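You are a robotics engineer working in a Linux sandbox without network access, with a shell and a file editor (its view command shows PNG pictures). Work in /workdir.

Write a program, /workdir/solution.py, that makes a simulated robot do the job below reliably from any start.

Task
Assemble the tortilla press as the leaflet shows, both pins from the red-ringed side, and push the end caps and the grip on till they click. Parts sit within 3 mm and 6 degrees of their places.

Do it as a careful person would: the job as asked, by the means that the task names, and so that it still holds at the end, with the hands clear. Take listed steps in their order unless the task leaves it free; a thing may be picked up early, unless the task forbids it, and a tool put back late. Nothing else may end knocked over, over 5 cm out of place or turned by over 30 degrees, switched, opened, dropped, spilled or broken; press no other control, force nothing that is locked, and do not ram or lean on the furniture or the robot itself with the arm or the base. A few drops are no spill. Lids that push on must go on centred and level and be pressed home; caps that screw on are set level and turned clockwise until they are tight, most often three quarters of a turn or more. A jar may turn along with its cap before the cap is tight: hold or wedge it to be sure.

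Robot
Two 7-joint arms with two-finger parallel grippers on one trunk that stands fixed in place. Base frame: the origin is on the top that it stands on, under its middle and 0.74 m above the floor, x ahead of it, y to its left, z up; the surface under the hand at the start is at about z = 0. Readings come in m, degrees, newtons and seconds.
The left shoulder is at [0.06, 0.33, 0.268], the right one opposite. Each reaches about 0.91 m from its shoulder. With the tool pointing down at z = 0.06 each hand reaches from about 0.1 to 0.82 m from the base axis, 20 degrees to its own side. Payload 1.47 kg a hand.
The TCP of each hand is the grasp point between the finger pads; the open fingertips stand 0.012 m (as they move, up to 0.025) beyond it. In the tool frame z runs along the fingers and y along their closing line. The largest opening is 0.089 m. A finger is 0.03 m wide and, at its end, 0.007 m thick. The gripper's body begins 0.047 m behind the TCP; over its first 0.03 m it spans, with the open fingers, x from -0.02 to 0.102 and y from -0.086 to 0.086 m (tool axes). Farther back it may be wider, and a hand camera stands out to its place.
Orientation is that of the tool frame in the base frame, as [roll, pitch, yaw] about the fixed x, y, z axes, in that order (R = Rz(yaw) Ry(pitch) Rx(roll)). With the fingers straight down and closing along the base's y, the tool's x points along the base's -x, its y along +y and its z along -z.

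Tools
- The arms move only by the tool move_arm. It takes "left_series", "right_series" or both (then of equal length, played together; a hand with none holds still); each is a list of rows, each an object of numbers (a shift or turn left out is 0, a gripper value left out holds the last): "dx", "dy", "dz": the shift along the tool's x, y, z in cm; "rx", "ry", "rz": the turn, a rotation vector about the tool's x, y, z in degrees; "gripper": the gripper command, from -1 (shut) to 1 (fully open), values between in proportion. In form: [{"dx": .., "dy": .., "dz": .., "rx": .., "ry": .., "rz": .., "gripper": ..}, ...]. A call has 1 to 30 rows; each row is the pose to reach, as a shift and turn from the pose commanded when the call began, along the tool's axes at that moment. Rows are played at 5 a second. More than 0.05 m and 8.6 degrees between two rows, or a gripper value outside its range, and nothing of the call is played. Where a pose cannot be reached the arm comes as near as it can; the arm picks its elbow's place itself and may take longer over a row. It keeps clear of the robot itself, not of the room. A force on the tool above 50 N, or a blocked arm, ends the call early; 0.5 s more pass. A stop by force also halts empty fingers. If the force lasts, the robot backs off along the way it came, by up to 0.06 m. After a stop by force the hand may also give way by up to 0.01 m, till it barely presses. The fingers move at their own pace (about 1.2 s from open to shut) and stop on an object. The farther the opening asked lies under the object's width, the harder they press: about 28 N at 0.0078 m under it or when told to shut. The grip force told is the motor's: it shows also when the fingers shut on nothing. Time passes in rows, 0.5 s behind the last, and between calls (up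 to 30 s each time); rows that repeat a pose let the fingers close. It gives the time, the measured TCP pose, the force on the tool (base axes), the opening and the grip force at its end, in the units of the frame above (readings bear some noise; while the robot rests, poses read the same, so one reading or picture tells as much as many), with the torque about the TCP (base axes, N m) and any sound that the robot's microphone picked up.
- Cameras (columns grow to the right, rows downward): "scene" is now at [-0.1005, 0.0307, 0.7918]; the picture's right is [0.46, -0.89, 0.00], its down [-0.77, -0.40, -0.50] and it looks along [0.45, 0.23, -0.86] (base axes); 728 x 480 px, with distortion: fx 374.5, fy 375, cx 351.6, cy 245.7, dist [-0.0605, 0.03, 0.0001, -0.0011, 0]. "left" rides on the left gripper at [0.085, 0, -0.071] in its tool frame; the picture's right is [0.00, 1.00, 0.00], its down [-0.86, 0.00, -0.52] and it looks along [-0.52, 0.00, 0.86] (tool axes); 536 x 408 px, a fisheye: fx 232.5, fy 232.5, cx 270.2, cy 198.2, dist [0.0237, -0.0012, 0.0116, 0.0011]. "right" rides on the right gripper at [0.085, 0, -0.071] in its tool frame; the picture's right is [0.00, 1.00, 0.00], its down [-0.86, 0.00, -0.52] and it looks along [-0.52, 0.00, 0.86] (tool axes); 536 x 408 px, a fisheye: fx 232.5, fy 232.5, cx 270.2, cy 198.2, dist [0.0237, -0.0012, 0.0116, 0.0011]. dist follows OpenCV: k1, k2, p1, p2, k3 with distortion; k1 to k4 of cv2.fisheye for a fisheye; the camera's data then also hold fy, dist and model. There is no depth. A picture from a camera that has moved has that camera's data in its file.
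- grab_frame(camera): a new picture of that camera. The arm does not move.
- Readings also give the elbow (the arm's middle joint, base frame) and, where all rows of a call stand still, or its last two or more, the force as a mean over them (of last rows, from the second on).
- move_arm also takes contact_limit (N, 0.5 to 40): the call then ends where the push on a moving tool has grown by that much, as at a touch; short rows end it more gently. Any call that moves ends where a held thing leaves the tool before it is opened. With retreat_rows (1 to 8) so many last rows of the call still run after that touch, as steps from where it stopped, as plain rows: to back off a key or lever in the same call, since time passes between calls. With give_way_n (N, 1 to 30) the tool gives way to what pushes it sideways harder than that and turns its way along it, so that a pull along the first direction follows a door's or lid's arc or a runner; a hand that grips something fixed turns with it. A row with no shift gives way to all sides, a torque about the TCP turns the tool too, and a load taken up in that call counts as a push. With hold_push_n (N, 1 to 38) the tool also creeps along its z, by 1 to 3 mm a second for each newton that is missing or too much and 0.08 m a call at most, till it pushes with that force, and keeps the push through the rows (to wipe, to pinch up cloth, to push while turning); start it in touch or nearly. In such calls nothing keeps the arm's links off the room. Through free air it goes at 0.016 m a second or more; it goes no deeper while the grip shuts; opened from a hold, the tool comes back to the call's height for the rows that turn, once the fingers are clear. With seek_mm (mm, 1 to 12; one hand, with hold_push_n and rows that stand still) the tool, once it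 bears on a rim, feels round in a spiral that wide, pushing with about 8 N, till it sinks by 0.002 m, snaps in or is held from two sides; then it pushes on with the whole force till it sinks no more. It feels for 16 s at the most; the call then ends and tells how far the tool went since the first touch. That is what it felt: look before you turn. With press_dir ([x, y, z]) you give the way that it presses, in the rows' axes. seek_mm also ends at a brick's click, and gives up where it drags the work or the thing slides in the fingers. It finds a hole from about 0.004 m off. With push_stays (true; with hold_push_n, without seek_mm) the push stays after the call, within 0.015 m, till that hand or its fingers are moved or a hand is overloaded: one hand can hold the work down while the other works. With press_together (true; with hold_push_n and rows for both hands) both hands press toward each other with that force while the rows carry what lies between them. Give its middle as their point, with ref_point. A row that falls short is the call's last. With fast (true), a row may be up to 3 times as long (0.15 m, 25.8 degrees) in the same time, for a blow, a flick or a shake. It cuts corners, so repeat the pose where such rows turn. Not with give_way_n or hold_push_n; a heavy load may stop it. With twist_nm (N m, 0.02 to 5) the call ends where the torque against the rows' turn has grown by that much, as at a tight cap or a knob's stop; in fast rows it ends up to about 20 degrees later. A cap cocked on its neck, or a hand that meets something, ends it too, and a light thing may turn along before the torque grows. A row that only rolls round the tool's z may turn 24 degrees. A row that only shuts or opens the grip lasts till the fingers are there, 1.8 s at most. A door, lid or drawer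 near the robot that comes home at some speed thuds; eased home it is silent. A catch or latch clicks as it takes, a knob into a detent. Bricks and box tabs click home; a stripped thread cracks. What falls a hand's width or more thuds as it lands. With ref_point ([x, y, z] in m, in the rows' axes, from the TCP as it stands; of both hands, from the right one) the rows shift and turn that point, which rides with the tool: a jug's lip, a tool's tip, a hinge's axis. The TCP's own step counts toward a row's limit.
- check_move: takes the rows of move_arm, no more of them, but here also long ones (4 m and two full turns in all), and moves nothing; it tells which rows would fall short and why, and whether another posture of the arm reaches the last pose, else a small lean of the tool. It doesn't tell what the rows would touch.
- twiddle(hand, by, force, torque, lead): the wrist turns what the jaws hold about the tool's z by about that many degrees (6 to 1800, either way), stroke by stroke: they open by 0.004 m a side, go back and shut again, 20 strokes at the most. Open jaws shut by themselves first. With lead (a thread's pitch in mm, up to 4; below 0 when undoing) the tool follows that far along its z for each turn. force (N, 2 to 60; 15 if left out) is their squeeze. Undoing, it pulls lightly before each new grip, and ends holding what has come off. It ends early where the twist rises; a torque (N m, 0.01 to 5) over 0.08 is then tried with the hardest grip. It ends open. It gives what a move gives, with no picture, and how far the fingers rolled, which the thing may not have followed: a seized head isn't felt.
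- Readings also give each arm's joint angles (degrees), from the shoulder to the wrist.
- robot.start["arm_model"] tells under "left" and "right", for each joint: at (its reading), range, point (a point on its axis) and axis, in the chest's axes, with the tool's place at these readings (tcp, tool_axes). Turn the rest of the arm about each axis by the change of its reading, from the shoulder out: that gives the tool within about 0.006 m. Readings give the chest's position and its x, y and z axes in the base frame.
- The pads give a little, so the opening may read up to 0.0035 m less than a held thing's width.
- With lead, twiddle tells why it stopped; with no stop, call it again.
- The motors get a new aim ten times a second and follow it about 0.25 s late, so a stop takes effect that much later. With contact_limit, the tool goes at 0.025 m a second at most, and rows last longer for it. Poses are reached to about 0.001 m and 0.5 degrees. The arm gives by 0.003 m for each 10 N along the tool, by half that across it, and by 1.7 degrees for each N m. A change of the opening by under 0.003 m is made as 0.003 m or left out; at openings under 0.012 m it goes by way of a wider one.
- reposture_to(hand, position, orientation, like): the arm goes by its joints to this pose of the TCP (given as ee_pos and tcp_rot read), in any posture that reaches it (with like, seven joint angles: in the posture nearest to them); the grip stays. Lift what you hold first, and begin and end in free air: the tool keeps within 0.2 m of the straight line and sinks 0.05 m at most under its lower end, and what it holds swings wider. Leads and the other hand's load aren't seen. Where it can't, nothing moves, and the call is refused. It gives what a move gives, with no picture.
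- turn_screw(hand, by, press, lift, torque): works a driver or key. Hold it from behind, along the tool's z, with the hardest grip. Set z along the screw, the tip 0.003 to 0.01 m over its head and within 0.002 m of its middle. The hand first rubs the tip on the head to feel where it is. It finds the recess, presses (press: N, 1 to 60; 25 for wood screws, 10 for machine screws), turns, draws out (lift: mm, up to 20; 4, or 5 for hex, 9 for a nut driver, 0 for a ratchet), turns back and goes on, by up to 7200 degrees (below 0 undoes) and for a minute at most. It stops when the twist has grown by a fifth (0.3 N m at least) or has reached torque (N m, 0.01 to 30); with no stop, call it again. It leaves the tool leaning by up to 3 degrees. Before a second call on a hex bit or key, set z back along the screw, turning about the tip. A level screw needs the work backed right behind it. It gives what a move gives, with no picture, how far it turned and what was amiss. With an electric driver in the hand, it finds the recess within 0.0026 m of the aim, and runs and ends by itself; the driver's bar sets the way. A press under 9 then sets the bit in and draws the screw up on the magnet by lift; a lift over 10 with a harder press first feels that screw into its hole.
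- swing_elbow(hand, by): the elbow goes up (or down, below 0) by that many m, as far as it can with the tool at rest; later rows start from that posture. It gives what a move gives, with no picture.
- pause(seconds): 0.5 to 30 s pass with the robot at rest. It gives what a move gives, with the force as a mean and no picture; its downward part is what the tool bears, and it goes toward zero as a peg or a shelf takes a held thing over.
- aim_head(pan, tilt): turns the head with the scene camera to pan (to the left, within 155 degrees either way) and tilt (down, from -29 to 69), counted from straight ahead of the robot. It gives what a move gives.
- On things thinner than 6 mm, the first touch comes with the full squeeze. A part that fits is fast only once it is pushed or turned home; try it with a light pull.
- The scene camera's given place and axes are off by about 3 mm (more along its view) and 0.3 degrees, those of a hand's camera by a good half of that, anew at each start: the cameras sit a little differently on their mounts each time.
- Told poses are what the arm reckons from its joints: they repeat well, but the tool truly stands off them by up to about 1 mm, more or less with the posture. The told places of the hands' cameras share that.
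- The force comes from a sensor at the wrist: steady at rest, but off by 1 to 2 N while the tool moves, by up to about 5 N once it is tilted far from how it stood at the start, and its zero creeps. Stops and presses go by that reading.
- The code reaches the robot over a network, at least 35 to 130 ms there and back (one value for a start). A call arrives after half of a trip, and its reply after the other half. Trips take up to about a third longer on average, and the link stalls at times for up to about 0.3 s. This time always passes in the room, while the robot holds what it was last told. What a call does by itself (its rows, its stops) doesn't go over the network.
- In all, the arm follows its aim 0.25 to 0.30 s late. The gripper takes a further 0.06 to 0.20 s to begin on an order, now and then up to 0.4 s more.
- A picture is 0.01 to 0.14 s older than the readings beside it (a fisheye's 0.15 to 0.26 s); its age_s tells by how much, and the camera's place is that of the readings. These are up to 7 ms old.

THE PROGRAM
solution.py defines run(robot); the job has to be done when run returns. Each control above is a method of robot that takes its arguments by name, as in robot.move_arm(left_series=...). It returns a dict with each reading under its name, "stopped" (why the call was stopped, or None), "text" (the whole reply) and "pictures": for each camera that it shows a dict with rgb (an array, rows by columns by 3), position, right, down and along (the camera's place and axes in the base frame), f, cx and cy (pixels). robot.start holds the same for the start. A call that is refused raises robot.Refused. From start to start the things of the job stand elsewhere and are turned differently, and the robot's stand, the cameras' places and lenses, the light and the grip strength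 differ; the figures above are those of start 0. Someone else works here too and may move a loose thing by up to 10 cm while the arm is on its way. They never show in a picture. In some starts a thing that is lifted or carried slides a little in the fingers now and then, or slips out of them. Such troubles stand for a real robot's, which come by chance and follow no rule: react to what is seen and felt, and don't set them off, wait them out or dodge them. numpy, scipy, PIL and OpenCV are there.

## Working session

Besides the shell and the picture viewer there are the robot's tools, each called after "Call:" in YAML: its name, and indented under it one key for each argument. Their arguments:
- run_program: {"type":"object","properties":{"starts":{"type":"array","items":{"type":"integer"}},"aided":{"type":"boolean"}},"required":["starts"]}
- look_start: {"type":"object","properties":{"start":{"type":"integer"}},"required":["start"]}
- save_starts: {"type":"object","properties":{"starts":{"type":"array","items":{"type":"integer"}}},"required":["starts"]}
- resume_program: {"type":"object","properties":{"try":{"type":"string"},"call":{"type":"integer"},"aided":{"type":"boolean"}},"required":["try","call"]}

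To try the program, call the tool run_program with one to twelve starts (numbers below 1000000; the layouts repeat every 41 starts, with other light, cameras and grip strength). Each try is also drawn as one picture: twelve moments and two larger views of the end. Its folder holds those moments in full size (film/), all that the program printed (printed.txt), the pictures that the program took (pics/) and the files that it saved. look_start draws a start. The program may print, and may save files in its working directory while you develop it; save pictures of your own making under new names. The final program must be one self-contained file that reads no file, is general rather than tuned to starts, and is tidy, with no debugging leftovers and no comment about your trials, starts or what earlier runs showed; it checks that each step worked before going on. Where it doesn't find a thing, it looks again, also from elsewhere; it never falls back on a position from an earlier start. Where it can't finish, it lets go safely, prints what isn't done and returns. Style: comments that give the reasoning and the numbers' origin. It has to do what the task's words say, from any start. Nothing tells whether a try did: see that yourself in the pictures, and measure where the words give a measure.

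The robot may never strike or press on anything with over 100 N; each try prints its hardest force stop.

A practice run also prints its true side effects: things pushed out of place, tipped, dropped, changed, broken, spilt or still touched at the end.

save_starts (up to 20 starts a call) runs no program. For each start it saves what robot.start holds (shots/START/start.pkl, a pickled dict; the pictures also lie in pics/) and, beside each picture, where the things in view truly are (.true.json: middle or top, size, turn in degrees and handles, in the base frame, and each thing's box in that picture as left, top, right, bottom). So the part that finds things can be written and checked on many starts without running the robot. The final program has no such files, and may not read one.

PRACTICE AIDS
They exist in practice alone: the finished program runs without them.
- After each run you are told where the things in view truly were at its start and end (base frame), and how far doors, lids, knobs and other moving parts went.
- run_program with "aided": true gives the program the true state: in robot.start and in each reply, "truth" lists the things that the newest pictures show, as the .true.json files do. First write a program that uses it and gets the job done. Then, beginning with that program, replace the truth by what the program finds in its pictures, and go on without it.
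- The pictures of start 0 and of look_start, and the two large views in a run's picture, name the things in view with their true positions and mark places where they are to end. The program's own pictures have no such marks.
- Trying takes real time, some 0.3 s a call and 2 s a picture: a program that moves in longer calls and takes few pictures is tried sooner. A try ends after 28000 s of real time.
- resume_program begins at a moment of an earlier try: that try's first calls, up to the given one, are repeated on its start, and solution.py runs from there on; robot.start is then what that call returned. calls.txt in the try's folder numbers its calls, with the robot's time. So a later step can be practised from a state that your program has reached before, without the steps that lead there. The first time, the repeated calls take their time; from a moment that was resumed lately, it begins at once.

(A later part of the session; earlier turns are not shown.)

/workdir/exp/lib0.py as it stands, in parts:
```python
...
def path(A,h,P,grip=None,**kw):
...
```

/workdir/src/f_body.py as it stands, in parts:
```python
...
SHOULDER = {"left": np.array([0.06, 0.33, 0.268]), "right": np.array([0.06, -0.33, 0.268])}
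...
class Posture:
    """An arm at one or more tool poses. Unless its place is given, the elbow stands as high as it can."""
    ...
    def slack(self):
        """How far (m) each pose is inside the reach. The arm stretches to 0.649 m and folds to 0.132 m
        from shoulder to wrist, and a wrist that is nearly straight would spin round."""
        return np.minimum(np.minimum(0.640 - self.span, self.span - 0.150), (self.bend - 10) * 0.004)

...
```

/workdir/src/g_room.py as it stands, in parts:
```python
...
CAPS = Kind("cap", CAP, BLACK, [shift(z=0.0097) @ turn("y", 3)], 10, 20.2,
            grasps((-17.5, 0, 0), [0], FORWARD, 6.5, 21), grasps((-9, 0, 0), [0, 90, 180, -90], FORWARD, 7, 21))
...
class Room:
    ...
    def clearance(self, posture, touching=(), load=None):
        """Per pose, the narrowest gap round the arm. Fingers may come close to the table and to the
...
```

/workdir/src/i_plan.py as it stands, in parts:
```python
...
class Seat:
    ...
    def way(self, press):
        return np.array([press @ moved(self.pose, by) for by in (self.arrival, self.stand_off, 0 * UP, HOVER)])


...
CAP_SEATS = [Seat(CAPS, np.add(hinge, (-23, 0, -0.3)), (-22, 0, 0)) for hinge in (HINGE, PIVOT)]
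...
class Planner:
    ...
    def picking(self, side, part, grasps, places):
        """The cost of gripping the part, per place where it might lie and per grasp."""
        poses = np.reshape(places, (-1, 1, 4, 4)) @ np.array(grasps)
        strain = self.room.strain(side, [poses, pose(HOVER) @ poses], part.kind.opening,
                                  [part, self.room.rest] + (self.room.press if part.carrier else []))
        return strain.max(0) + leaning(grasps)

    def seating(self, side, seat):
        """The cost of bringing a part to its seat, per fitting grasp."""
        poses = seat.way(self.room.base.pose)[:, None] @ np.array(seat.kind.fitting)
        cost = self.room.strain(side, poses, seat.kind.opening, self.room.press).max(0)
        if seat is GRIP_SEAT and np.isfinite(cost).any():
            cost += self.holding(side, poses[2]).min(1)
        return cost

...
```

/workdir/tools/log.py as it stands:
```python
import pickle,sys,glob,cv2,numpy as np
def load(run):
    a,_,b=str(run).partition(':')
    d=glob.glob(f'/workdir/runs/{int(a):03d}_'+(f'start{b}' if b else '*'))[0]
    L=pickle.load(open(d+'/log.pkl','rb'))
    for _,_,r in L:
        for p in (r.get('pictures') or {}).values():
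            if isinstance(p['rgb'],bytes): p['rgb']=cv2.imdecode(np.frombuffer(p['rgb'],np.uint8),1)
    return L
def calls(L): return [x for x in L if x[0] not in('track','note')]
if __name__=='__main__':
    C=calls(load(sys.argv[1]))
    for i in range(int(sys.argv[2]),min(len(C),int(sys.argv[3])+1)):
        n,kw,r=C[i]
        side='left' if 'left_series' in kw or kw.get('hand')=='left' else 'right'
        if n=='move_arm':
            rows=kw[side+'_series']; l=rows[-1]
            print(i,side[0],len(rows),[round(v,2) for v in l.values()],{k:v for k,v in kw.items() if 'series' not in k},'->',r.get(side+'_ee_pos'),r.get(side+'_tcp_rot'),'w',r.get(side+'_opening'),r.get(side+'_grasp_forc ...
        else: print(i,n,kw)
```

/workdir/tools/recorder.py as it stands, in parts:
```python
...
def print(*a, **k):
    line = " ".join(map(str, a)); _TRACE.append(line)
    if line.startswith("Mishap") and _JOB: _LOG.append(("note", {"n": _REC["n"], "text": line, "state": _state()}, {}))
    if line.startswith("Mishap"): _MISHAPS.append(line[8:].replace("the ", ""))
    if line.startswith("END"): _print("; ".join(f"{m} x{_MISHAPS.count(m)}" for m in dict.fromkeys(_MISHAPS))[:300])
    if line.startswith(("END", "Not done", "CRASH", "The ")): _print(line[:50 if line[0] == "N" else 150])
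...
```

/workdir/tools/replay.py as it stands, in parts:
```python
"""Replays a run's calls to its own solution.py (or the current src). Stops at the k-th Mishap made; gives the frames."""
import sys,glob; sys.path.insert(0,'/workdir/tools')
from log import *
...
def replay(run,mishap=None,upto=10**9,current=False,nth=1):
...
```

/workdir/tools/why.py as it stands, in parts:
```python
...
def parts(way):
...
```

Call:
run_program:
  starts: [64,65,68,71,74,75,76,77,78,79,80,81]
  aided: true

```text
start 64: the program ran to its end; ended at 507 s after 306 calls; force stops 0; side effects: none; picture: runs/028_start64/film.png
truly, at the start (base frame, m): tortilla press base middle [0.262, 0.253, 0.036], turned -94.0 degrees; press liner middle [0.276, 0.053, 0.011], turned -174.0 degrees; pressing plate middle [0.204, 0.479, 0.013], turned -90.0 degrees; press lever middle [0.198, 0.597, 0.008], turned -90.0 degrees; press pin middle [0.439, -0.069, 0.02], turned 18.0 degrees; press pin middle [0.495, -0.051, 0.02], turned -162.0 degrees; lever grip middle [0.398, 0.671, 0.011], turned -86.0 degrees; end cap middle [0.128, -0.029, 0.01], turned -68.0 degrees; end cap middle [0.238, -0.152, 0.01], turned -90.0 degrees; pin rest middle [0.465, -0.054, 0.011], turned -72.0 degrees; leaflet middle [0.552, 0.364, 0.133], turned -86.0 degrees
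truly, at the end (base frame, m): tortilla press base middle [0.301, 0.139, 0.036], turned -82.0 degrees; press liner middle [0.303, 0.123, 0.035], turned -82.0 degrees; pressing plate middle [0.281, 0.136, 0.041], turned -82.0 degrees; press lever middle [0.303, 0.139, 0.062], turned -82.0 degrees; press pin middle [0.187, 0.121, 0.038], turned 8.0 degrees; press pin middle [0.415, 0.152, 0.062], turned -172.0 degrees; lever grip middle [0.205, 0.126, 0.062], turned -82.0 degrees; end cap middle [0.411, 0.186, 0.062], turned -171.0 degrees; end cap middle [0.183, 0.155, 0.038], turned 8.0 degrees; leaflet middle [0.552, 0.364, 0.133], turned -86.0 degrees; pin rest middle [0.466, -0.054, 0.011], turned -73.0 degrees
truly, parts that move: stove front left knob turns from 180 (shut) to 0 (open) degrees: 180 at the start, 180 to 180 on the way, 180 at the end
plate doesn't show in its place x2
END calls=306 t=506.5 cpu=50

start 65: the program ran to its end; ended at 450 s after 283 calls; force stops 0; side effects: none; picture: runs/028_start65/film.png
truly, at the start (base frame, m): tortilla press base middle [0.301, 0.246, 0.036], turned -90.0 degrees; press liner middle [0.267, 0.037, 0.011], turned 176.0 degrees; pressing plate middle [0.358, 0.46, 0.013], turned -85.0 degrees; press lever middle [0.345, 0.62, 0.008], turned -90.0 degrees; press pin middle [0.346, -0.157, 0.02], turned 35.0 degrees; press pin middle [0.395, -0.123, 0.02], turned -145.0 degrees; lever grip middle [0.287, 0.672, 0.011], turned -114.0 degrees; end cap middle [0.25, -0.088, 0.01], turned -106.0 degrees; end cap middle [0.212, -0.174, 0.01], turned -89.0 degrees; leaflet middle [0.584, 0.25, 0.133], turned -90.0 degrees; pin rest middle [0.367, -0.134, 0.011], turned -55.0 degrees
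truly, at the end (base frame, m): tortilla press base middle [0.345, 0.088, 0.036], turned -93.0 degrees; press liner middle [0.344, 0.072, 0.035], turned -92.0 degrees; pressing plate middle [0.325, 0.088, 0.041], turned -93.0 degrees; press lever middle [0.346, 0.088, 0.062], turned -92.0 degrees; press pin middle [0.46, 0.081, 0.062], turned -3.0 degrees; press pin middle [0.23, 0.091, 0.038], turned 177.0 degrees; lever grip middle [0.247, 0.092, 0.062], turned -92.0 degrees; end cap middle [0.461, 0.115, 0.062], turned 179.0 degrees; end cap middle [0.232, 0.125, 0.038], turned 177.0 degrees; pin rest middle [0.366, -0.135, 0.011], turned -55.0 degrees; leaflet middle [0.584, 0.25, 0.133], turned -90.0 degrees

END calls=283 t=449.6 cpu=45

start 68: the program ran to its end; ended at 417 s after 262 calls; force stops 0; side effects: none; picture: runs/028_start68/film.png
truly, at the start (base frame, m): tortilla press base middle [0.368, 0.123, 0.036], turned -133.0 degrees; press liner middle [0.236, -0.027, 0.011], turned 132.0 degrees; pressing plate middle [0.503, 0.293, 0.013], turned -134.0 degrees; press lever middle [0.554, 0.459, 0.008], turned -137.0 degrees; press pin middle [0.101, -0.163, 0.02], turned -45.0 degrees; press pin middle [0.143, -0.204, 0.02], turned 136.0 degrees; lever grip middle [0.696, 0.447, 0.011], turned -165.0 degrees; end cap middle [0.166, -0.123, 0.01], turned -138.0 degrees; end cap middle [0.123, -0.085, 0.01], turned -112.0 degrees; leaflet middle [0.581, -0.034, 0.133], turned -131.0 degrees
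truly, at the end (base frame, m): tortilla press base middle [0.369, 0.122, 0.036], turned -133.0 degrees; press liner middle [0.358, 0.11, 0.035], turned -133.0 degrees; pressing plate middle [0.354, 0.137, 0.041], turned -133.0 degrees; press lever middle [0.37, 0.121, 0.062], turned -133.0 degrees; press pin middle [0.452, 0.043, 0.062], turned -43.0 degrees; press pin middle [0.284, 0.2, 0.038], turned 137.0 degrees; lever grip middle [0.298, 0.189, 0.062], turned -133.0 degrees; end cap middle [0.475, 0.067, 0.062], turned -43.0 degrees; end cap middle [0.307, 0.225, 0.038], turned 137.0 degrees; leaflet middle [0.581, -0.034, 0.133], turned -131.0 degrees; pin rest middle [0.127, -0.178, 0.011], turned -134.0 degrees
truly, parts that move: stove front left knob turns from 180 (shut) to 0 (open) degrees: 180 at the start, 180 to 180 on the way, 180 at the end

END calls=262 t=416.5 cpu=39

start 71: the program ran to its end; ended at 499 s after 288 calls; force stops 0; side effects: none; picture: runs/028_start71/film.png
truly, at the start (base frame, m): tortilla press base middle [0.372, -0.207, 0.036], turned -44.0 degrees; press liner middle [0.508, -0.353, 0.011], turned -129.0 degrees; pressing plate middle [0.201, -0.076, 0.013], turned -47.0 degrees; press lever middle [0.123, 0.023, 0.008], turned -43.0 degrees; press pin middle [0.744, -0.375, 0.02], turned 81.0 degrees; press pin middle [0.753, -0.317, 0.02], turned -99.0 degrees; lever grip middle [0.109, 0.176, 0.011], turned -46.0 degrees; end cap middle [0.46, -0.534, 0.01], turned -50.0 degrees; end cap middle [0.503, -0.586, 0.01], turned -14.0 degrees; leaflet middle [0.491, 0.05, 0.133], turned -51.0 degrees
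truly, at the end (base frame, m): tortilla press base middle [0.374, -0.204, 0.036], turned -44.0 degrees; press liner middle [0.385, -0.215, 0.035], turned -44.0 degrees; pressing plate middle [0.361, -0.219, 0.041], turned -44.0 degrees; press lever middle [0.376, -0.203, 0.062], turned -43.0 degrees; press pin middle [0.296, -0.288, 0.038], turned 46.0 degrees; press pin middle [0.455, -0.122, 0.061], turned -134.0 degrees; lever grip middle [0.308, -0.275, 0.062], turned -43.0 degrees; end cap middle [0.431, -0.099, 0.061], turned 46.0 degrees; end cap middle [0.272, -0.265, 0.038], turned 47.0 degrees; leaflet middle [0.491, 0.05, 0.133], turned -51.0 degrees
truly, parts that move: stove front left knob turns from 180 (shut) to 0 (open) degrees: 180 at the start, 180 to 180 on the way, 180 at the end

END calls=288 t=499.0 cpu=68

start 74: the program ran to its end; ended at 772 s after 422 calls; force stops 0; side effects: none; picture: runs/028_start74/film.png
truly, at the start (base frame, m): tortilla press base middle [0.292, 0.258, 0.036], turned -81.0 degrees; press liner middle [0.268, 0.047, 0.011], turned -176.0 degrees; pressing plate middle [0.1, 0.485, 0.013], turned -92.0 degrees; press lever middle [0.39, 0.532, 0.008], turned -91.0 degrees; press pin middle [0.314, -0.134, 0.02], turned -15.0 degrees; press pin middle [0.371, -0.149, 0.02], turned 165.0 degrees; lever grip middle [0.242, 0.703, 0.011], turned -97.0 degrees; end cap middle [0.094, 0.016, 0.01], turned -94.0 degrees; end cap middle [0.199, -0.148, 0.01], turned -68.0 degrees; leaflet middle [0.572, 0.235, 0.133], turned -87.0 degrees; pin rest middle [0.344, -0.135, 0.011], turned -105.0 degrees
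truly, at the end (base frame, m): tortilla press base middle [0.241, 0.209, 0.036], turned -71.0 degrees; press liner middle [0.318, 0.106, 0.029], turned -136.0 degrees; pressing plate middle [0.1, 0.485, 0.013], turned -92.0 degrees; press lever middle [0.39, 0.532, 0.008], turned -91.0 degrees; press pin middle [0.314, -0.134, 0.02], turned -15.0 degrees; press pin middle [0.371, -0.149, 0.02], turned 165.0 degrees; lever grip middle [0.242, 0.703, 0.011], turned -97.0 degrees; end cap middle [0.094, 0.016, 0.01], turned -94.0 degrees; end cap middle [0.199, -0.148, 0.01], turned -68.0 degrees; pin rest middle [0.344, -0.135, 0.011], turned -105.0 degrees
truly, parts that move: stove front left knob turns from 180 (shut) to 0 (open) degrees: 180 at the start, 180 to 180 on the way, 180 at the end
Not done: lay in the liner, lay on the plate, plac
liner slipped out of fingers x1; liner is nowhere to be seen x7
END calls=422 t=771.5 cpu=209

start 75: the program ran to its end; ended at 395 s after 249 calls; force stops 0; side effects: none; picture: runs/028_start75/film.png
truly, at the start (base frame, m): tortilla press base middle [0.393, -0.155, 0.036], turned -89.0 degrees; press liner middle [0.413, -0.351, 0.011], turned 174.0 degrees; pressing plate middle [0.179, 0.063, 0.013], turned 175.0 degrees; press lever middle [0.485, 0.182, 0.008], turned -110.0 degrees; press pin middle [0.513, -0.508, 0.02], turned -31.0 degrees; press pin middle [0.563, -0.539, 0.02], turned 149.0 degrees; lever grip middle [0.473, 0.272, 0.011], turned -72.0 degrees; end cap middle [0.186, -0.401, 0.01], turned -82.0 degrees; end cap middle [0.252, -0.512, 0.01], turned -92.0 degrees; pin rest middle [0.541, -0.518, 0.011], turned -121.0 degrees; leaflet middle [0.678, -0.195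, 0.133], turned -90.0 degrees
truly, at the end (base frame, m): tortilla press base middle [0.397, -0.156, 0.036], turned -89.0 degrees; press liner middle [0.397, -0.171, 0.035], turned -89.0 degrees; pressing plate middle [0.377, -0.156, 0.041], turned -89.0 degrees; press lever middle [0.399, -0.155, 0.062], turned -89.0 degrees; press pin middle [0.512, -0.156, 0.062], turned -1.0 degrees; press pin middle [0.282, -0.159, 0.039], turned -179.0 degrees; lever grip middle [0.3, -0.157, 0.062], turned -89.0 degrees; end cap middle [0.282, -0.125, 0.039], turned -5.0 degrees; end cap middle [0.512, -0.122, 0.062], turned -16.0 degrees; pin rest middle [0.541, -0.518, 0.011], turned -121.0 degrees; leaflet middle [0.678, -0.195, 0.133], turned -90.0 degrees
truly, parts that move: stove front left knob turns from 180 (shut) to 0 (open) degrees: 180 at the start, 180 to 180 on the way, 180 at the end

END calls=249 t=394.6 cpu=37

start 76: the program ran to its end; ended at 374 s after 238 calls; force stops 0; side effects: none; picture: runs/028_start76/film.png
truly, at the start (base frame, m): tortilla press base middle [0.437, -0.269, 0.036], turned -93.0 degrees; press liner middle [0.347, -0.462, 0.011], turned 179.0 degrees; pressing plate middle [0.348, -0.05, 0.013], turned -80.0 degrees; press lever middle [0.347, 0.096, 0.008], turned -84.0 degrees; press pin middle [0.379, -0.602, 0.02], turned -2.0 degrees; press pin middle [0.438, -0.603, 0.02], turned 178.0 degrees; lever grip middle [0.311, 0.186, 0.011], turned -62.0 degrees; end cap middle [0.24, -0.598, 0.01], turned -126.0 degrees; end cap middle [0.286, -0.598, 0.01], turned -123.0 degrees; leaflet middle [0.684, -0.25, 0.133], turned -90.0 degrees; stove front left knob middle [0.186, -0.985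, 0.117], turned to 180.0 degrees (shut 180.0, open 0.0)
truly, at the end (base frame, m): tortilla press base middle [0.44, -0.27, 0.036], turned -93.0 degrees; press liner middle [0.44, -0.285, 0.035], turned -93.0 degrees; pressing plate middle [0.42, -0.268, 0.041], turned -93.0 degrees; press lever middle [0.442, -0.27, 0.062], turned -93.0 degrees; press pin middle [0.325, -0.265, 0.038], turned -3.0 degrees; press pin middle [0.555, -0.278, 0.062], turned 178.0 degrees; lever grip middle [0.343, -0.265, 0.062], turned -93.0 degrees; end cap middle [0.557, -0.244, 0.062], turned -174.0 degrees; end cap middle [0.327, -0.231, 0.038], turned -3.0 degrees; leaflet middle [0.684, -0.25, 0.133], turned -90.0 degrees; pin rest middle [0.408, -0.596, 0.011], turned -92.0 degrees
truly, parts that move: stove front left knob turns from 180 (shut) to 0 (open) degrees: 180 at the start, 180 to 180 on the way, 180 at the end

END calls=238 t=373.7 cpu=35

start 77: the program ran to its end; ended at 458 s after 291 calls; force stops 0; side effects: none; picture: runs/028_start77/film.png
truly, at the start (base frame, m): tortilla press base middle [0.375, -0.276, 0.036], turned -90.0 degrees; press liner middle [0.405, -0.469, 0.011], turned -180.0 degrees; pressing plate middle [0.409, -0.062, 0.013], turned 96.0 degrees; press lever middle [0.293, 0.101, 0.008], turned -96.0 degrees; press pin middle [0.455, -0.62, 0.02], turned 6.0 degrees; press pin middle [0.514, -0.614, 0.02], turned -174.0 degrees; lever grip middle [0.502, 0.131, 0.011], turned -68.0 degrees; end cap middle [0.266, -0.613, 0.01], turned -73.0 degrees; end cap middle [0.219, -0.61, 0.01], turned -56.0 degrees; leaflet middle [0.65, -0.233, 0.133], turned -94.0 degrees; stove front left knob middle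 [0.186, -0.985, 0.117], turned to 180.0 degrees (shut 180.0, open 0.0); pin rest middle [0.484, -0.611, 0.011], turned -84.0 degrees
truly, at the end (base frame, m): tortilla press base middle [0.38, -0.275, 0.036], turned -89.0 degrees; press liner middle [0.38, -0.291, 0.035], turned -89.0 degrees; pressing plate middle [0.359, -0.276, 0.041], turned -89.0 degrees; press lever middle [0.381, -0.275, 0.062], turned -89.0 degrees; press pin middle [0.265, -0.278, 0.039], turned 1.0 degrees; press pin middle [0.495, -0.275, 0.061], turned -179.0 degrees; lever grip middle [0.282, -0.276, 0.062], turned -89.0 degrees; end cap middle [0.264, -0.245, 0.039], turned 0.0 degrees; end cap middle [0.494, -0.241, 0.061], turned -179.0 degrees; leaflet middle [0.65, -0.233, 0.133], turned -94.0 degrees; pin rest middle [0.484, -0.61, 0.011], turned -84.0 degrees
truly, parts that move: stove front left knob turns from 180 (shut) to 0 (open) degrees: 180 at the start, 180 to 180 on the way, 180 at the end

END calls=291 t=458.0 cpu=42

start 78: the program ran to its end; ended at 522 s after 316 calls; force stops 0; side effects: none; picture: runs/028_start78/film.png
truly, at the start (base frame, m): tortilla press base middle [0.401, -0.162, 0.036], turned -86.0 degrees; press liner middle [0.391, -0.367, 0.011], turned 178.0 degrees; pressing plate middle [0.234, 0.059, 0.013], turned -180.0 degrees; press lever middle [0.305, 0.195, 0.008], turned -86.0 degrees; press pin middle [0.421, -0.521, 0.02], turned -1.0 degrees; press pin middle [0.48, -0.522, 0.02], turned 180.0 degrees; lever grip middle [0.465, 0.303, 0.011], turned -125.0 degrees; end cap middle [0.253, -0.451, 0.01], turned -118.0 degrees; end cap middle [0.188, -0.428, 0.01], turned -64.0 degrees; stove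 front left knob middle [0.186, -0.885, 0.117], turned to 180.0 degrees (shut 180.0, open 0.0); leaflet middle [0.665, -0.171, 0.133], turned -93.0 degrees; pin rest middle [0.451, -0.515, 0.011], turned -91.0 degrees
truly, at the end (base frame, m): tortilla press base middle [0.404, -0.162, 0.036], turned -87.0 degrees; press liner middle [0.404, -0.178, 0.035], turned -86.0 degrees; pressing plate middle [0.384, -0.163, 0.041], turned -87.0 degrees; press lever middle [0.406, -0.162, 0.062], turned -87.0 degrees; press pin middle [0.289, -0.17, 0.038], turned 3.0 degrees; press pin middle [0.519, -0.157, 0.062], turned -175.0 degrees; lever grip middle [0.307, -0.167, 0.062], turned -87.0 degrees; end cap middle [0.518, -0.123, 0.062], turned -153.0 degrees; end cap middle [0.287, -0.137, 0.038], turned -177.0 degrees; pin rest middle [0.451, -0.515, 0.011], turned -91.0 degrees; leaflet middle [0.665, -0.171, 0.133], turned -93.0 degrees
truly, parts that move: stove front left knob turns from 180 (shut) to 0 (open) degrees: 180 at the start, 180 to 180 on the way, 180 at the end

END calls=316 t=521.6 cpu=41

start 79: the program ran to its end; ended at 291 s after 180 calls; force stops 0; side effects: none; picture: runs/028_start79/film.png
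truly, at the start (base frame, m): tortilla press base middle [0.34, 0.246, 0.036], turned -92.0 degrees; press liner middle [0.282, 0.043, 0.011], turned -179.0 degrees; pressing plate middle [0.256, 0.479, 0.013], turned -92.0 degrees; press lever middle [0.219, 0.593, 0.008], turned -90.0 degrees; press pin middle [0.386, -0.146, 0.02], turned 37.0 degrees; press pin middle [0.433, -0.11, 0.02], turned -142.0 degrees; lever grip middle [0.225, 0.674, 0.011], turned -117.0 degrees; end cap middle [0.115, 0.05, 0.01], turned -78.0 degrees; end cap middle [0.29, -0.145, 0.01], turned -114.0 degrees; pin rest middle [0.405, -0.123, 0.011], turned -53.0 degrees; leaflet middle [0.584, 0.25, 0.133], turned -90.0 degrees
truly, at the end (base frame, m): tortilla press base middle [0.34, 0.246, 0.036], turned -92.0 degrees; press liner middle [0.34, 0.23, 0.035], turned -92.0 degrees; pressing plate middle [0.32, 0.247, 0.041], turned -92.0 degrees; press lever middle [0.219, 0.593, 0.008], turned -90.0 degrees; press pin middle [0.225, 0.249, 0.039], turned -2.0 degrees; press pin middle [0.432, -0.11, 0.02], turned -142.0 degrees; lever grip middle [0.225, 0.674, 0.011], turned -117.0 degrees; end cap middle [0.115, 0.05, 0.01], turned -78.0 degrees; end cap middle [0.29, -0.145, 0.01], turned -114.0 degrees; pin rest middle [0.405, -0.123, 0.011], turned -53.0 degrees; stove front left knob middle [0.086, -0.485, 0.117], turned to 180.0 degrees (shut 180.0, open 0.0)
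truly, parts that move: stove front left knob turns from 180 (shut) to 0 (open) degrees: 180 at the start, 180 to 180 on the way, 180 at the end
Not done: cap the plate's pin, click the plate's c
no hand can take cap to its place x8
END calls=180 t=291.1 cpu=53

start 80: the program ran to its end; ended at 720 s after 434 calls; force stops 0; side effects: none; picture: runs/028_start80/film.png
truly, at the start (base frame, m): tortilla press base middle [0.323, 0.257, 0.036], turned -89.0 degrees; press liner middle [0.293, 0.038, 0.011], turned -179.0 degrees; pressing plate middle [0.313, 0.476, 0.013], turned 83.0 degrees; press lever middle [0.263, 0.597, 0.008], turned -90.0 degrees; press pin middle [0.332, -0.096, 0.02], turned -38.0 degrees; press pin middle [0.379, -0.132, 0.02], turned 142.0 degrees; lever grip middle [0.361, 0.676, 0.011], turned -80.0 degrees; end cap middle [0.127, -0.048, 0.01], turned -130.0 degrees; end cap middle [0.231, -0.117, 0.01], turned -62.0 degrees; pin rest middle [0.36, -0.109, 0.011], turned -128.0 degrees; leaflet middle [0.584, 0.25, 0.133], turned -90.0 degrees
truly, at the end (base frame, m): tortilla press base middle [0.29, 0.178, 0.036], turned -59.0 degrees; press liner middle [0.298, 0.164, 0.035], turned -59.0 degrees; pressing plate middle [0.273, 0.167, 0.041], turned -60.0 degrees; press lever middle [0.29, 0.178, 0.062], turned 121.0 degrees; press pin middle [0.192, 0.118, 0.039], turned 31.0 degrees; press pin middle [0.389, 0.236, 0.062], turned -146.0 degrees; lever grip middle [0.206, 0.127, 0.062], turned -59.0 degrees; end cap middle [0.174, 0.147, 0.039], turned 32.0 degrees; end cap middle [0.371, 0.265, 0.062], turned 24.0 degrees; pin rest middle [0.359, -0.108, 0.011], turned -129.0 degrees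; leaflet middle [0.584, 0.25, 0.133], turned -90.0 degrees
truly, parts that move: stove front left knob turns from 180 (shut) to 0 (open) degrees: 180 at the start, 180 to 180 on the way, 180 at the end
lever isn't quite in its place x1
END calls=434 t=719.6 cpu=73

start 81: the program ran to its end; ended at 461 s after 287 calls; force stops 0; side effects: none; picture: runs/028_start81/film.png
truly, at the start (base frame, m): tortilla press base middle [0.331, -0.061, 0.036], turned 90.0 degrees; press liner middle [0.414, -0.268, 0.011], turned -179.0 degrees; pressing plate middle [0.446, 0.169, 0.013], turned -79.0 degrees; press lever middle [0.379, 0.322, 0.008], turned -89.0 degrees; press pin middle [0.369, -0.409, 0.02], turned -15.0 degrees; press pin middle [0.426, -0.424, 0.02], turned 165.0 degrees; lever grip middle [0.499, 0.382, 0.011], turned -80.0 degrees; end cap middle [0.214, -0.328, 0.01], turned -85.0 degrees; end cap middle [0.2, -0.412, 0.01], turned -126.0 degrees; pin rest middle [0.399, -0.41, 0.011], turned -105.0 degrees; leaflet middle [0.684, -0.05, 0.133], turned -90.0 degrees
truly, at the end (base frame, m): tortilla press base middle [0.329, -0.062, 0.036], turned 91.0 degrees; press liner middle [0.329, -0.046, 0.035], turned 91.0 degrees; pressing plate middle [0.349, -0.062, 0.041], turned 91.0 degrees; press lever middle [0.327, -0.062, 0.062], turned 91.0 degrees; press pin middle [0.444, -0.059, 0.039], turned -180.0 degrees; press pin middle [0.214, -0.061, 0.062], turned 1.0 degrees; lever grip middle [0.426, -0.061, 0.062], turned 91.0 degrees; end cap middle [0.214, -0.095, 0.062], turned -178.0 degrees; end cap middle [0.444, -0.093, 0.039], turned 179.0 degrees; pin rest middle [0.398, -0.41, 0.011], turned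 -105.0 degrees; leaflet middle [0.684, -0.05, 0.133], turned -90.0 degrees
truly, parts that move: stove front left knob turns from 180 (shut) to 0 (open) degrees: 180 at the start, 180 to 180 on the way, 180 at the end

END calls=287 t=460.8 cpu=40
```

```bash
cd /workdir && export OMP_NUM_THREADS=1 OPENBLAS_NUM_THREADS=1 && python3 tools/score.py 28; head -40 runs/028_start74/trace.txt | cut -c1-190; echo; tail -30 runs/028_start79/trace.txt | cut -c1-190; echo; grep -E "lever|Mishap|roll" runs/028_start80/trace.txt | cut -c1-170; echo; grep -A20 true_up runs/028_start64/trace.txt | cut -c1-150
```

```text
028_64 liner(-0.4 -0.2 0|0) plate(0.2 -0.2 0|0) lever(0.3 -0.0 0|0) grip(-0.5 0.1 0|0) pin 1 pin 2 cap 1 cap 0 
028_65 liner(-0.5 -0.2 0|1) plate(1.0 0.0 0|0) lever(-0.1 -1.0 0|1) grip(1.1 -1.1 0|1) pin -0 pin 2 cap -1 cap 1 
028_68 liner(-0.2 0.1 0|0) plate(-0.7 -1.2 0|0) lever(0.0 -0.6 0|0) grip(-0.6 -0.6 0|0) pin 0 pin -0 cap 0 cap -1 
028_71 liner(-0.9 -0.3 0|0) plate(1.1 0.2 0|0) lever(0.7 0.1 0|1) grip(1.8 0.1 0|1) pin 1 pin 0 cap 1 cap 2 
028_74 UNFINISHED   <<<
028_75 liner(-1.5 -0.3 0|0) plate(-0.3 0.0 0|0) lever(-1.0 0.0 0|0) grip(-0.7 -0.0 0|0) pin 1 pin -0 cap -1 cap 1 
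028_76 liner(-1.5 0.8 0|0) plate(-1.0 -0.1 0|0) lever(-0.1 -0.0 0|0) grip(0.1 -0.1 0|0) pin 0 pin 1 cap 0 cap -1 
028_77 liner(-0.5 -0.3 0|0) plate(0.6 -1.0 0|0) lever(0.0 -1.0 0|0) grip(-0.7 -1.0 0|0) pin -0 pin 1 cap 0 cap 0 
028_78 liner(-0.5 -0.8 0|1) plate(-0.0 -0.0 0|0) lever(0.1 -0.0 0|0) grip(-0.1 -0.1 0|0) pin 1 pin 0 cap -0 cap 1 
028_79 UNFINISHED   <<<
028_80 liner(-0.4 -0.4 0|0) plate(0.7 -0.2 0|-1) lever(0.0 -2.0 0|-180) grip(0.5 -1.3 0|0) pin -0 pin 0 cap -1 cap -0 
028_81 liner(-0.5 -0.3 0|0) plate(-0.3 0.0 0|0) lever(0.0 -0.0 0|0) grip(-0.7 -0.0 0|0) pin -0 pin 2 cap 2 cap -1 
   #14 search base(290.6 258.9 0.0 | 0.0 0.0 -80.7); liner(285.2 48.0 0.0 | 0.0 0.0 -176.2); plate(118.7 487.2 0.0 | 0.0 0.0 -92.2); lever(502.4 531.2 8.0 | 0.0 0.0 -91.3); grip(278.2 701.0 
#14 t=15.6 recover 
#14 t=15.6 inspect base
   #18 search base(292.3 258.9 0.0 | 0.0 0.0 -81.0)
   #18 track base True 0.83/0.83/0.83/0.83/0.36 n=465 d=(-0.2 0.0 0.2 | 0.0 0.0 0.3)
#18 t=32.6 pick liner left lean 0 at (285.2 48.0 0.0 | 0.0 0.0 -176.2)
   #24 track liner True 0.89/0.89/0.89 n=184 d=(-0.3 -0.9 0.0 | 0.0 0.0 -0.5)
   #25 t=47.5 l lim=6 F=[-0.1, 0.0, 0.0] w=0.0395 
#28 t=51.2 present left
   #30 t=55.2 l lim=None F=[0.2, -0.2, 0.0] w=0.0 LEFT
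Mishap: the liner slipped out of the fingers
#30 t=55.2 recover 
#31 t=57.4 inspect liner
   #33 search liner MISSING
#33 t=59.0 find liner
   #35 search liner MISSING
   #58 search liner MISSING
   #81 search liner MISSING
Mishap: the liner is nowhere to be seen
#81 t=144.0 recover 
#81 t=144.0 inspect liner
   #84 search liner MISSING
#84 t=150.4 find liner
   #86 search liner MISSING
   swing {'hand': 'left', 'by': 0.027898255968605838} [-65.6, -43.5, -11.7, 157.0, -8.7, 66.3, 102.0]
   #101 t=188.8 r lim=None F=[0.6, 0.8, 0.1] w=0.0888 right hand out of reach, approached as far as the arm can=row 3 (row 3: the arm would meet the other arm; short by 0.02 m and 0.0 degree
   swing {'hand': 'left', 'by': 0.040911271637242} [19.6, -56.7, 10.4, 163.2, 8.9, 73.4, 143.1]
   #111 search liner MISSING
   swing {'hand': 'left', 'by': 0.02837838898499944} [-64.3, -37.9, -15.9, 153.5, -10.8, 63.7, 107.6]
   #141 search liner MISSING
Mishap: the liner is nowhere to be seen
#141 t=252.4 recover 
#141 t=252.4 inspect liner
   #144 search liner MISSING
#144 t=258.6 find liner
   #146 search liner MISSING
   #167 search liner MISSING
   #193 search liner MISSING
Mishap: the liner is nowhere to be seen
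#193 t=349.4 recover 

#143 t=238.2 inspect cap
   #145 search cap(293.9 -137.1 9.7 | 0.0 3.0 65.8)
   hole 0.008463502
   hole 0.71654344
Mishap: no hand can take the cap to its place
#151 t=248.3 recover 
   seated pin True (-0.6 -0.0 0.0 | 0.0 0.0 -0.1)
#152 t=251.3 inspect cap
   #154 search cap(293.8 -137.2 9.7 | 0.0 3.0 66.0)
   hole -0.0044897795
   hole 0.6636278
Mishap: no hand can take the cap to its place
#160 t=261.4 recover 
   seated pin True (-0.6 -0.0 0.0 | 0.0 0.0 -0.1)
#161 t=264.4 inspect cap
   #163 search cap(294.2 -137.5 9.7 | 0.0 3.0 65.8)
   hole -0.026287079
   hole 0.73138815
Mishap: no hand can take the cap to its place
#169 t=274.3 recover 
   seated pin True (-0.6 -0.0 0.0 | 0.0 0.0 -0.1)
#170 t=277.2 inspect cap
   #172 search cap(294.3 -137.0 9.7 | 0.0 3.0 65.9)
   hole -0.0157063
   swing {'hand': 'right', 'by': 0.029358978953958663} [13.0, -19.5, 28.6, 164.4, 16.5, 33.9, 146.1]
   hole 0.72928184
Mishap: no hand can take the cap to its place
Not done: cap the plate's pin, click the plate's cap, lay in the lever, pin the lever, cap the lever's pin, click the lever's cap, push on the grip, true up the plate and the lever
#179 t=288.2 recover 
END calls=180 t=291.1 cpu=53

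   #17 search base(327.7 262.1 0.0 | 0.0 0.0 -88.8); liner(313.4 42.9 0.0 | 0.0 0.0 -179.3); plate(292.9 478.9 0.0 | 0.0 0.0 83.1); lever(377.3 598.3 8.0 | 0.0 0.0 -89.6)
#62 t=101.6 inspect lever
   #65 search lever(377.5 598.6 8.0 | 0.0 0.0 -89.8)
#205 t=343.8 pick lever left lean 0 at (377.5 598.6 8.0 | 0.0 0.0 -89.8)
   #209 track lever True 0.10/0.47/0.62 n=173 d=(7.3 4.4 0.0 | 0.0 0.0 0.2)
   #211 track lever True 0.61/0.61/0.62 n=171 d=(-0.4 0.8 0.0 | 0.0 0.0 -0.0)
   #221 track lever held True 0.47/0.47/0.47/0.47/0.25 n=57 d=(0.1 0.0 0.4 | 0.1 0.0 -0.1)
   #223 track lever held True 0.43/0.44/0.48/0.48/0.24 n=54 d=(0.2 -0.0 0.3 | -0.0 -0.0 -0.1)
   #228 track lever True 0.61/0.61/0.61 n=165 d=(-0.3 -8.4 0.0 | 0.0 0.0 0.6)
   seated lever False (-0.3 -8.4 0.0 | 0.0 0.0 0.6)
Mishap: the lever isn't quite in its place
#228 t=377.6 pick lever left lean 0 at (376.0 232.2 62.4 | 0.0 0.0 -57.8)
   #230 track lever True 0.58/0.59/0.59 n=167 d=(-0.0 -18.3 0.0 | 0.0 0.0 0.2)
#230 t=380.1 pick lever left lean 0 at (360.5 222.5 62.4 | 0.0 0.0 -57.7)
   #232 track lever True 0.58/0.58/0.57 n=168 d=(-0.6 -1.7 0.0 | 0.0 0.0 0.6)
   #241 track lever held True 0.60/0.60/0.59 n=106 d=(0.5 -0.0 -0.2 | -0.1 -0.0 -0.4)
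#244 t=402.7 pick lever left lean 0 at (370.9 317.1 8.0 | 0.0 0.0 -135.0)
   #246 track lever False 0.18/0.19/0.26 n=223 d=(0.0 0.0 0.0 | 0.0 0.0 0.0)
#246 t=403.7 find lever
   #246 search lever(467.5 243.5 8.0 | 0.0 0.0 -131.5)
#246 t=403.7 inspect lever
   #248 search lever MISSING
#248 t=407.3 pick lever left lean 12 at (468.1 245.6 11.8 | 1.6 -4.6 -131.7)
   #253 track lever True 0.64/0.64/0.64 n=186 d=(-2.8 -1.3 0.3 | 0.1 0.0 0.7)
#257 t=434.7 roll_over left
   #270 track lever held True 0.87/0.87/0.89 n=102 d=(0.2 -0.7 0.6 | 0.1 0.0 -0.1)
#273 t=461.1 inspect lever
   #276 search lever(361.3 26.9 8.0 | 0.0 0.0 45.3)
#276 t=464.9 pick lever right lean 0 at (361.3 26.9 8.0 | 0.0 0.0 45.3)
   #279 track lever True 0.97/0.97/0.97 n=170 d=(-0.0 -0.2 0.0 | 0.0 0.0 -0.2)
   #287 track lever held True 0.68/0.68/0.68 n=107 d=(0.1 -0.6 0.6 | 0.2 0.0 -0.1)
   #289 track lever held True 0.66/0.66/0.66 n=106 d=(0.1 -0.1 0.3 | 0.1 -0.0 -0.1)
   #294 track lever True 0.76/0.76/0.76 n=169 d=(0.4 0.2 0.0 | 0.0 0.0 0.0)
   seated lever True (0.4 0.2 0.0 | 0.0 0.0 0.0)
   seated lever True (0.4 0.2 0.0 | 0.0 0.0 0.0)
   #408 track lever True 0.68/0.69/0.74 n=93 d=(-1.7 -1.3 0.0 | 0.0 0.0 0.8)
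   #410 track lever True 0.63/0.63/0.65 n=70 d=(0.5 -0.1 0.0 | 0.0 0.0 -0.1)
   #421 track lever True 0.53/0.53/0.54 n=72 d=(0.6 0.1 0.0 | 0.0 0.0 -0.2)

#286 t=478.8 true_up 
   swing {'hand': 'left', 'by': 0.022648403125110843} [15.7, -46.4, -12.9, 150.2, -11.6, 75.7, 90.6]
   #292 track base True 0.31/0.75/0.75 n=192 d=(1.3 3.6 -0.1 | 0.0 0.0 -0.9)
   #292 track plate False 0.48/0.46/0.46 n=221 d=(0.0 0.0 0.0 | 0.0 0.0 0.0)
Mishap: the plate doesn't show in its place
#292 t=487.8 recover 
#292 t=487.8 true_up 
   #294 track base True 0.78/0.78/0.78 n=207 d=(0.1 1.5 0.0 | 0.0 0.0 -0.1)
   #294 track plate True 0.61/0.61/0.48 n=222 d=(0.5 -0.6 0.0 | 0.0 0.0 -0.5)
   askew plate 0.2 (0.4 -0.1 0.0 | 0.0 0.0 -0.7)
   #294 track grip True 0.83/0.83/0.87 n=33 d=(0.2 -2.3 0.0 | 0.0 0.0 0.4)
   askew grip 2.6 (0.2 -2.3 -0.0 | 0.0 0.0 0.4)
   #296 track base True 0.84/0.84/0.83 n=118 d=(-1.1 0.1 0.0 | 0.0 0.0 -0.1)
   #296 track grip True 0.85/0.85/0.85 n=78 d=(-0.4 0.3 0.0 | 0.0 0.0 0.1)
   askew grip 2.3 (-0.2 -2.0 -0.0 | 0.0 0.0 0.5)
   #297 t=496.2 r lim=6 F=[-0.5, 0.1, -0.2] w=0.0356 
   #304 track base True 0.80/0.80/0.80 n=204 d=(0.7 -0.5 -0.0 | 0.0 0.0 0.1)
   #304 track plate False 0.60/0.60/0.43 n=226 d=(0.0 0.0 0.0 | 0.0 0.0 0.0)
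Mishap: the plate doesn't show in its place
#304 t=504.8 recover 
#304 t=504.8 true_up 
   #306 track base True 0.79/0.79/0.79 n=204 d=(0.3 -0.1 -0.0 | 0.0 0.0 0.0)
   #306 track plate True 0.60/0.60/0.48 n=222 d=(-0.1 0.0 0.0 | 0.0 0.0 0.2)
   askew plate 0.2 (0.4 -0.1 0.0 | 0.0 0.0 -0.5)
   #306 track grip True 0.92/0.92/0.91 n=37 d=(-0.2 -0.2 0.0 | 0.0 0.0 0.3)
   askew grip 0.5 (-0.2 -0.2 -0.0 | 0.0 0.0 0.3)
Done: the press is assembled.
END calls=306 t=506.5 cpu=50
```

View /workdir/runs/028_start74/film.png

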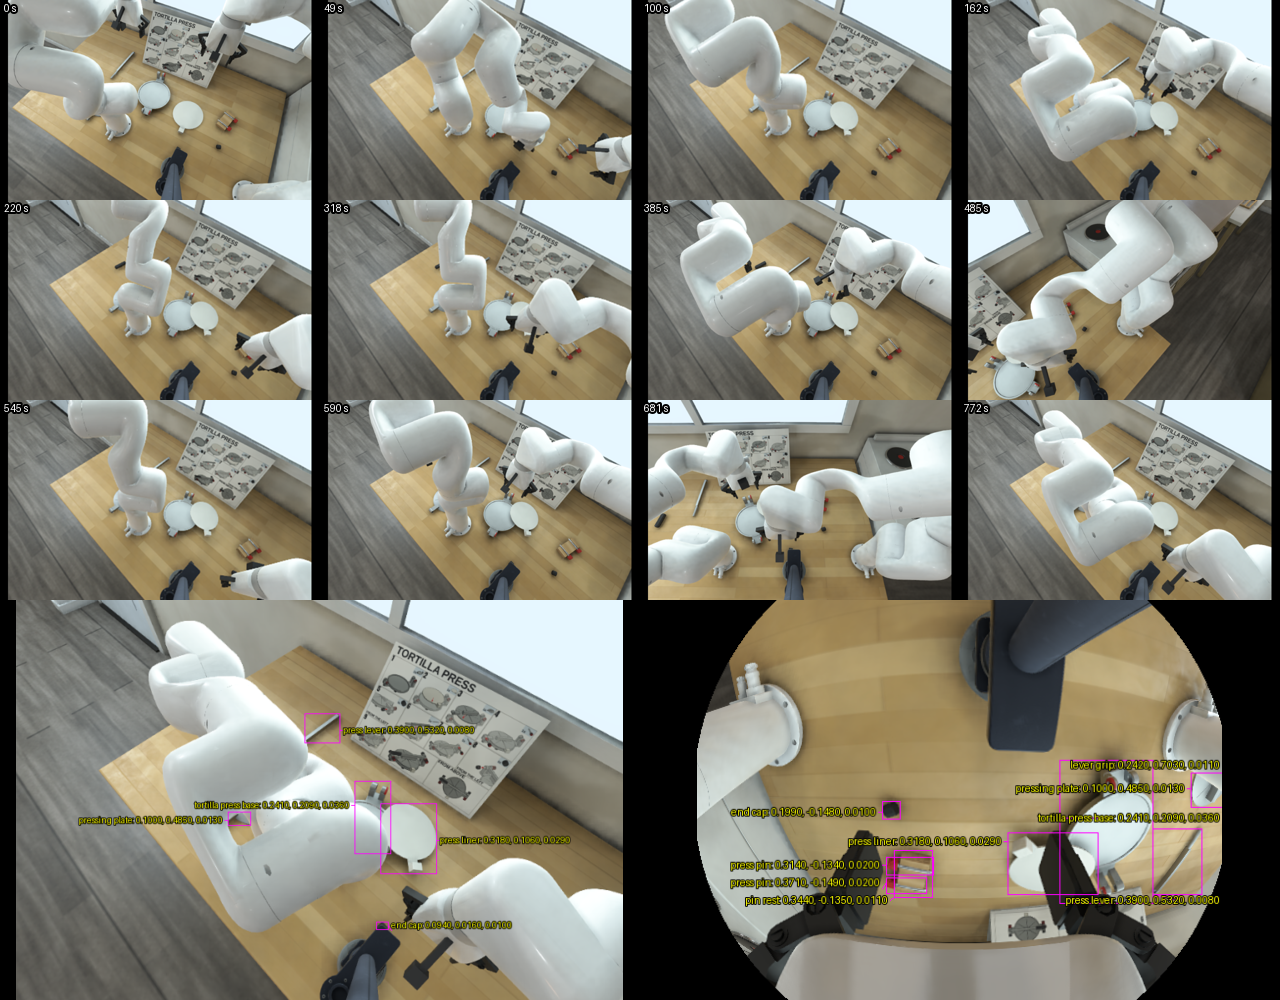

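```bash
cd /workdir && export OMP_NUM_THREADS=1 OPENBLAS_NUM_THREADS=1 && for k in lever liner plate grip pin cap; do echo -n "$k: "; cat runs/02[34578]_*/trace.txt | grep -A3 -E "pick $k .* (8.0|0.0|11.0|9.7|19.5|10.0) \|" | grep -E "track $k (True|False)" | awk '{n=split($5,a,"/"); m=0; for(i=1;i<=n;i++) if(a[i]>m) m=a[i]; print m substr($4,1,1)}' | sort -n | head -22 | tr '\n' ' '; echo; done; python3 tools/show.py 28:80 lever 240 209 221 246 253; cat > /tmp/r79.py <<'E'
import sys; sys.path.insert(0,'/workdir/tools')
from replay import *
ns,job,fr=replay('28:79','no hand can take')
globals().update(ns)
room,P=job.room,job.planner
cap=room.parts[6]; print(cap.pose, room.base.pose)
for side in SHOULDER:
    print(side,'pick',P.picking(side,cap,cap.kind.grasps,cap.pose)[0].round(1),'seat',P.seating(side,CAP_SEATS[0]).round(2))
    poses=CAP_SEATS[0].way(room.base.pose)[:,None]@np.array(CAPS.fitting)
    po=Posture(side,poses.reshape(-1,4,4),CAPS.opening); print(po.slack().reshape(4,-1)*1000, room.clearance(po,room.press).reshape(4,-1)*1000)
E
python3 /tmp/r79.py; grep -n -E "track base|make_reach|search base" runs/028_start79/trace.txt | cut -c1-140
```

```text
lever: 0F 0.19F 0.26F 0.62T 0.62T 0.75T 0.87T 0.88T 0.91T 0.92T 0.92T 0.92T 0.93T 0.93T 0.93T 0.93T 0.93T 0.93T 0.94T 0.94T 0.94T 0.94T 
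liner: 0.80T 0.82T 0.86T 0.86T 0.86T 0.89T 0.89T 0.93T 0.93T 0.94T 0.94T 0.95T 0.96T 0.96T 0.96T 0.96T 0.96T 0.96T 0.96T 0.96T 0.96T 0.96T 
plate: 0.09F 0.12F 0.21F 0.71T 0.78T 0.81T 0.81T 0.82T 0.83T 0.83T 0.84T 0.85T 0.85T 0.85T 0.86T 0.86T 0.86T 0.86T 0.87T 0.87T 0.87T 0.88T 
grip: 0.84T 0.92T 0.98T 0.98T 0.99T 0.99T 0.99T 0.99T 0.99T 0.99T 1.00T 1.00T 1.00T 1.00T 1.00T 1.00T 1.00T 1.00T 1.00T 1.00T 1.00T 1.00T 
pin: 0.59F 0.59F 0.59F 0.63T 0.78T 0.79T 0.79T 0.80T 0.80T 0.80T 0.81T 0.81T 0.82T 0.82T 0.82T 0.82T 0.82T 0.82T 0.82T 0.83T 0.83T 0.83T 
cap: 0.94T 0.95T 0.96T 0.97T 0.98T 0.98T 0.98T 0.98T 0.98T 0.98T 0.98T 0.98T 0.98T 0.98T 0.99T 0.99T 0.99T 0.99T 0.99T 0.99T 0.99T 0.99T 
stopped at call 115 no hand can take the cap to its place
2:   #16 search base(338.0 247.3 0.0 | 0.0 0.0 -92.6); liner(300.1 44.1 0.0 | 0.0 0.0 -178.9); plate(277.2 481.2 0.0 | 0.0 0.0 -92.8); lever
5:   #21 search base(340.3 247.3 0.0 | 0.0 0.0 -92.2)
6:   #21 track base True 0.71/0.71/0.71/0.71/0.35 n=453 d=(0.0 -0.0 -0.0 | 0.0 0.0 -0.0)
13:   #32 track base True 0.70/0.70/0.70 n=77 d=(0.1 -0.2 0.0 | 0.0 0.0 0.0)
16:   #34 track base True 0.67/0.68/0.68 n=150 d=(0.1 -0.1 0.3 | 0.0 0.0 0.0)
20:   #39 track base True 0.80/0.80/0.80 n=364 d=(-0.1 0.3 0.5 | 0.0 0.0 0.0)
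28:   #49 track base None 0.61/0.62/0.63 n=80 d=(0.0 0.0 0.0 | 0.0 0.0 0.0)
31:   #51 track base None 0.48/0.43/0.46/0.54/0.28 n=106 d=(0.0 0.0 0.0 | 0.0 0.0 0.0)
35:   #56 track base True 0.74/0.74/0.46 n=126 d=(0.4 0.8 -0.1 | 0.0 0.0 -0.0)
38:#56 t=96.6 make_reachable 
66:   #108 track base True 0.87/0.87/0.87 n=133 d=(-0.9 -1.4 0.0 | 0.0 0.0 0.1)
69:   #110 track base True 0.90/0.89/0.89 n=131 d=(0.6 0.0 0.1 | 0.0 0.0 -0.0)
73:   #115 track base True 0.76/0.76/0.76 n=257 d=(-0.8 0.1 0.3 | 0.0 0.0 0.1)
```

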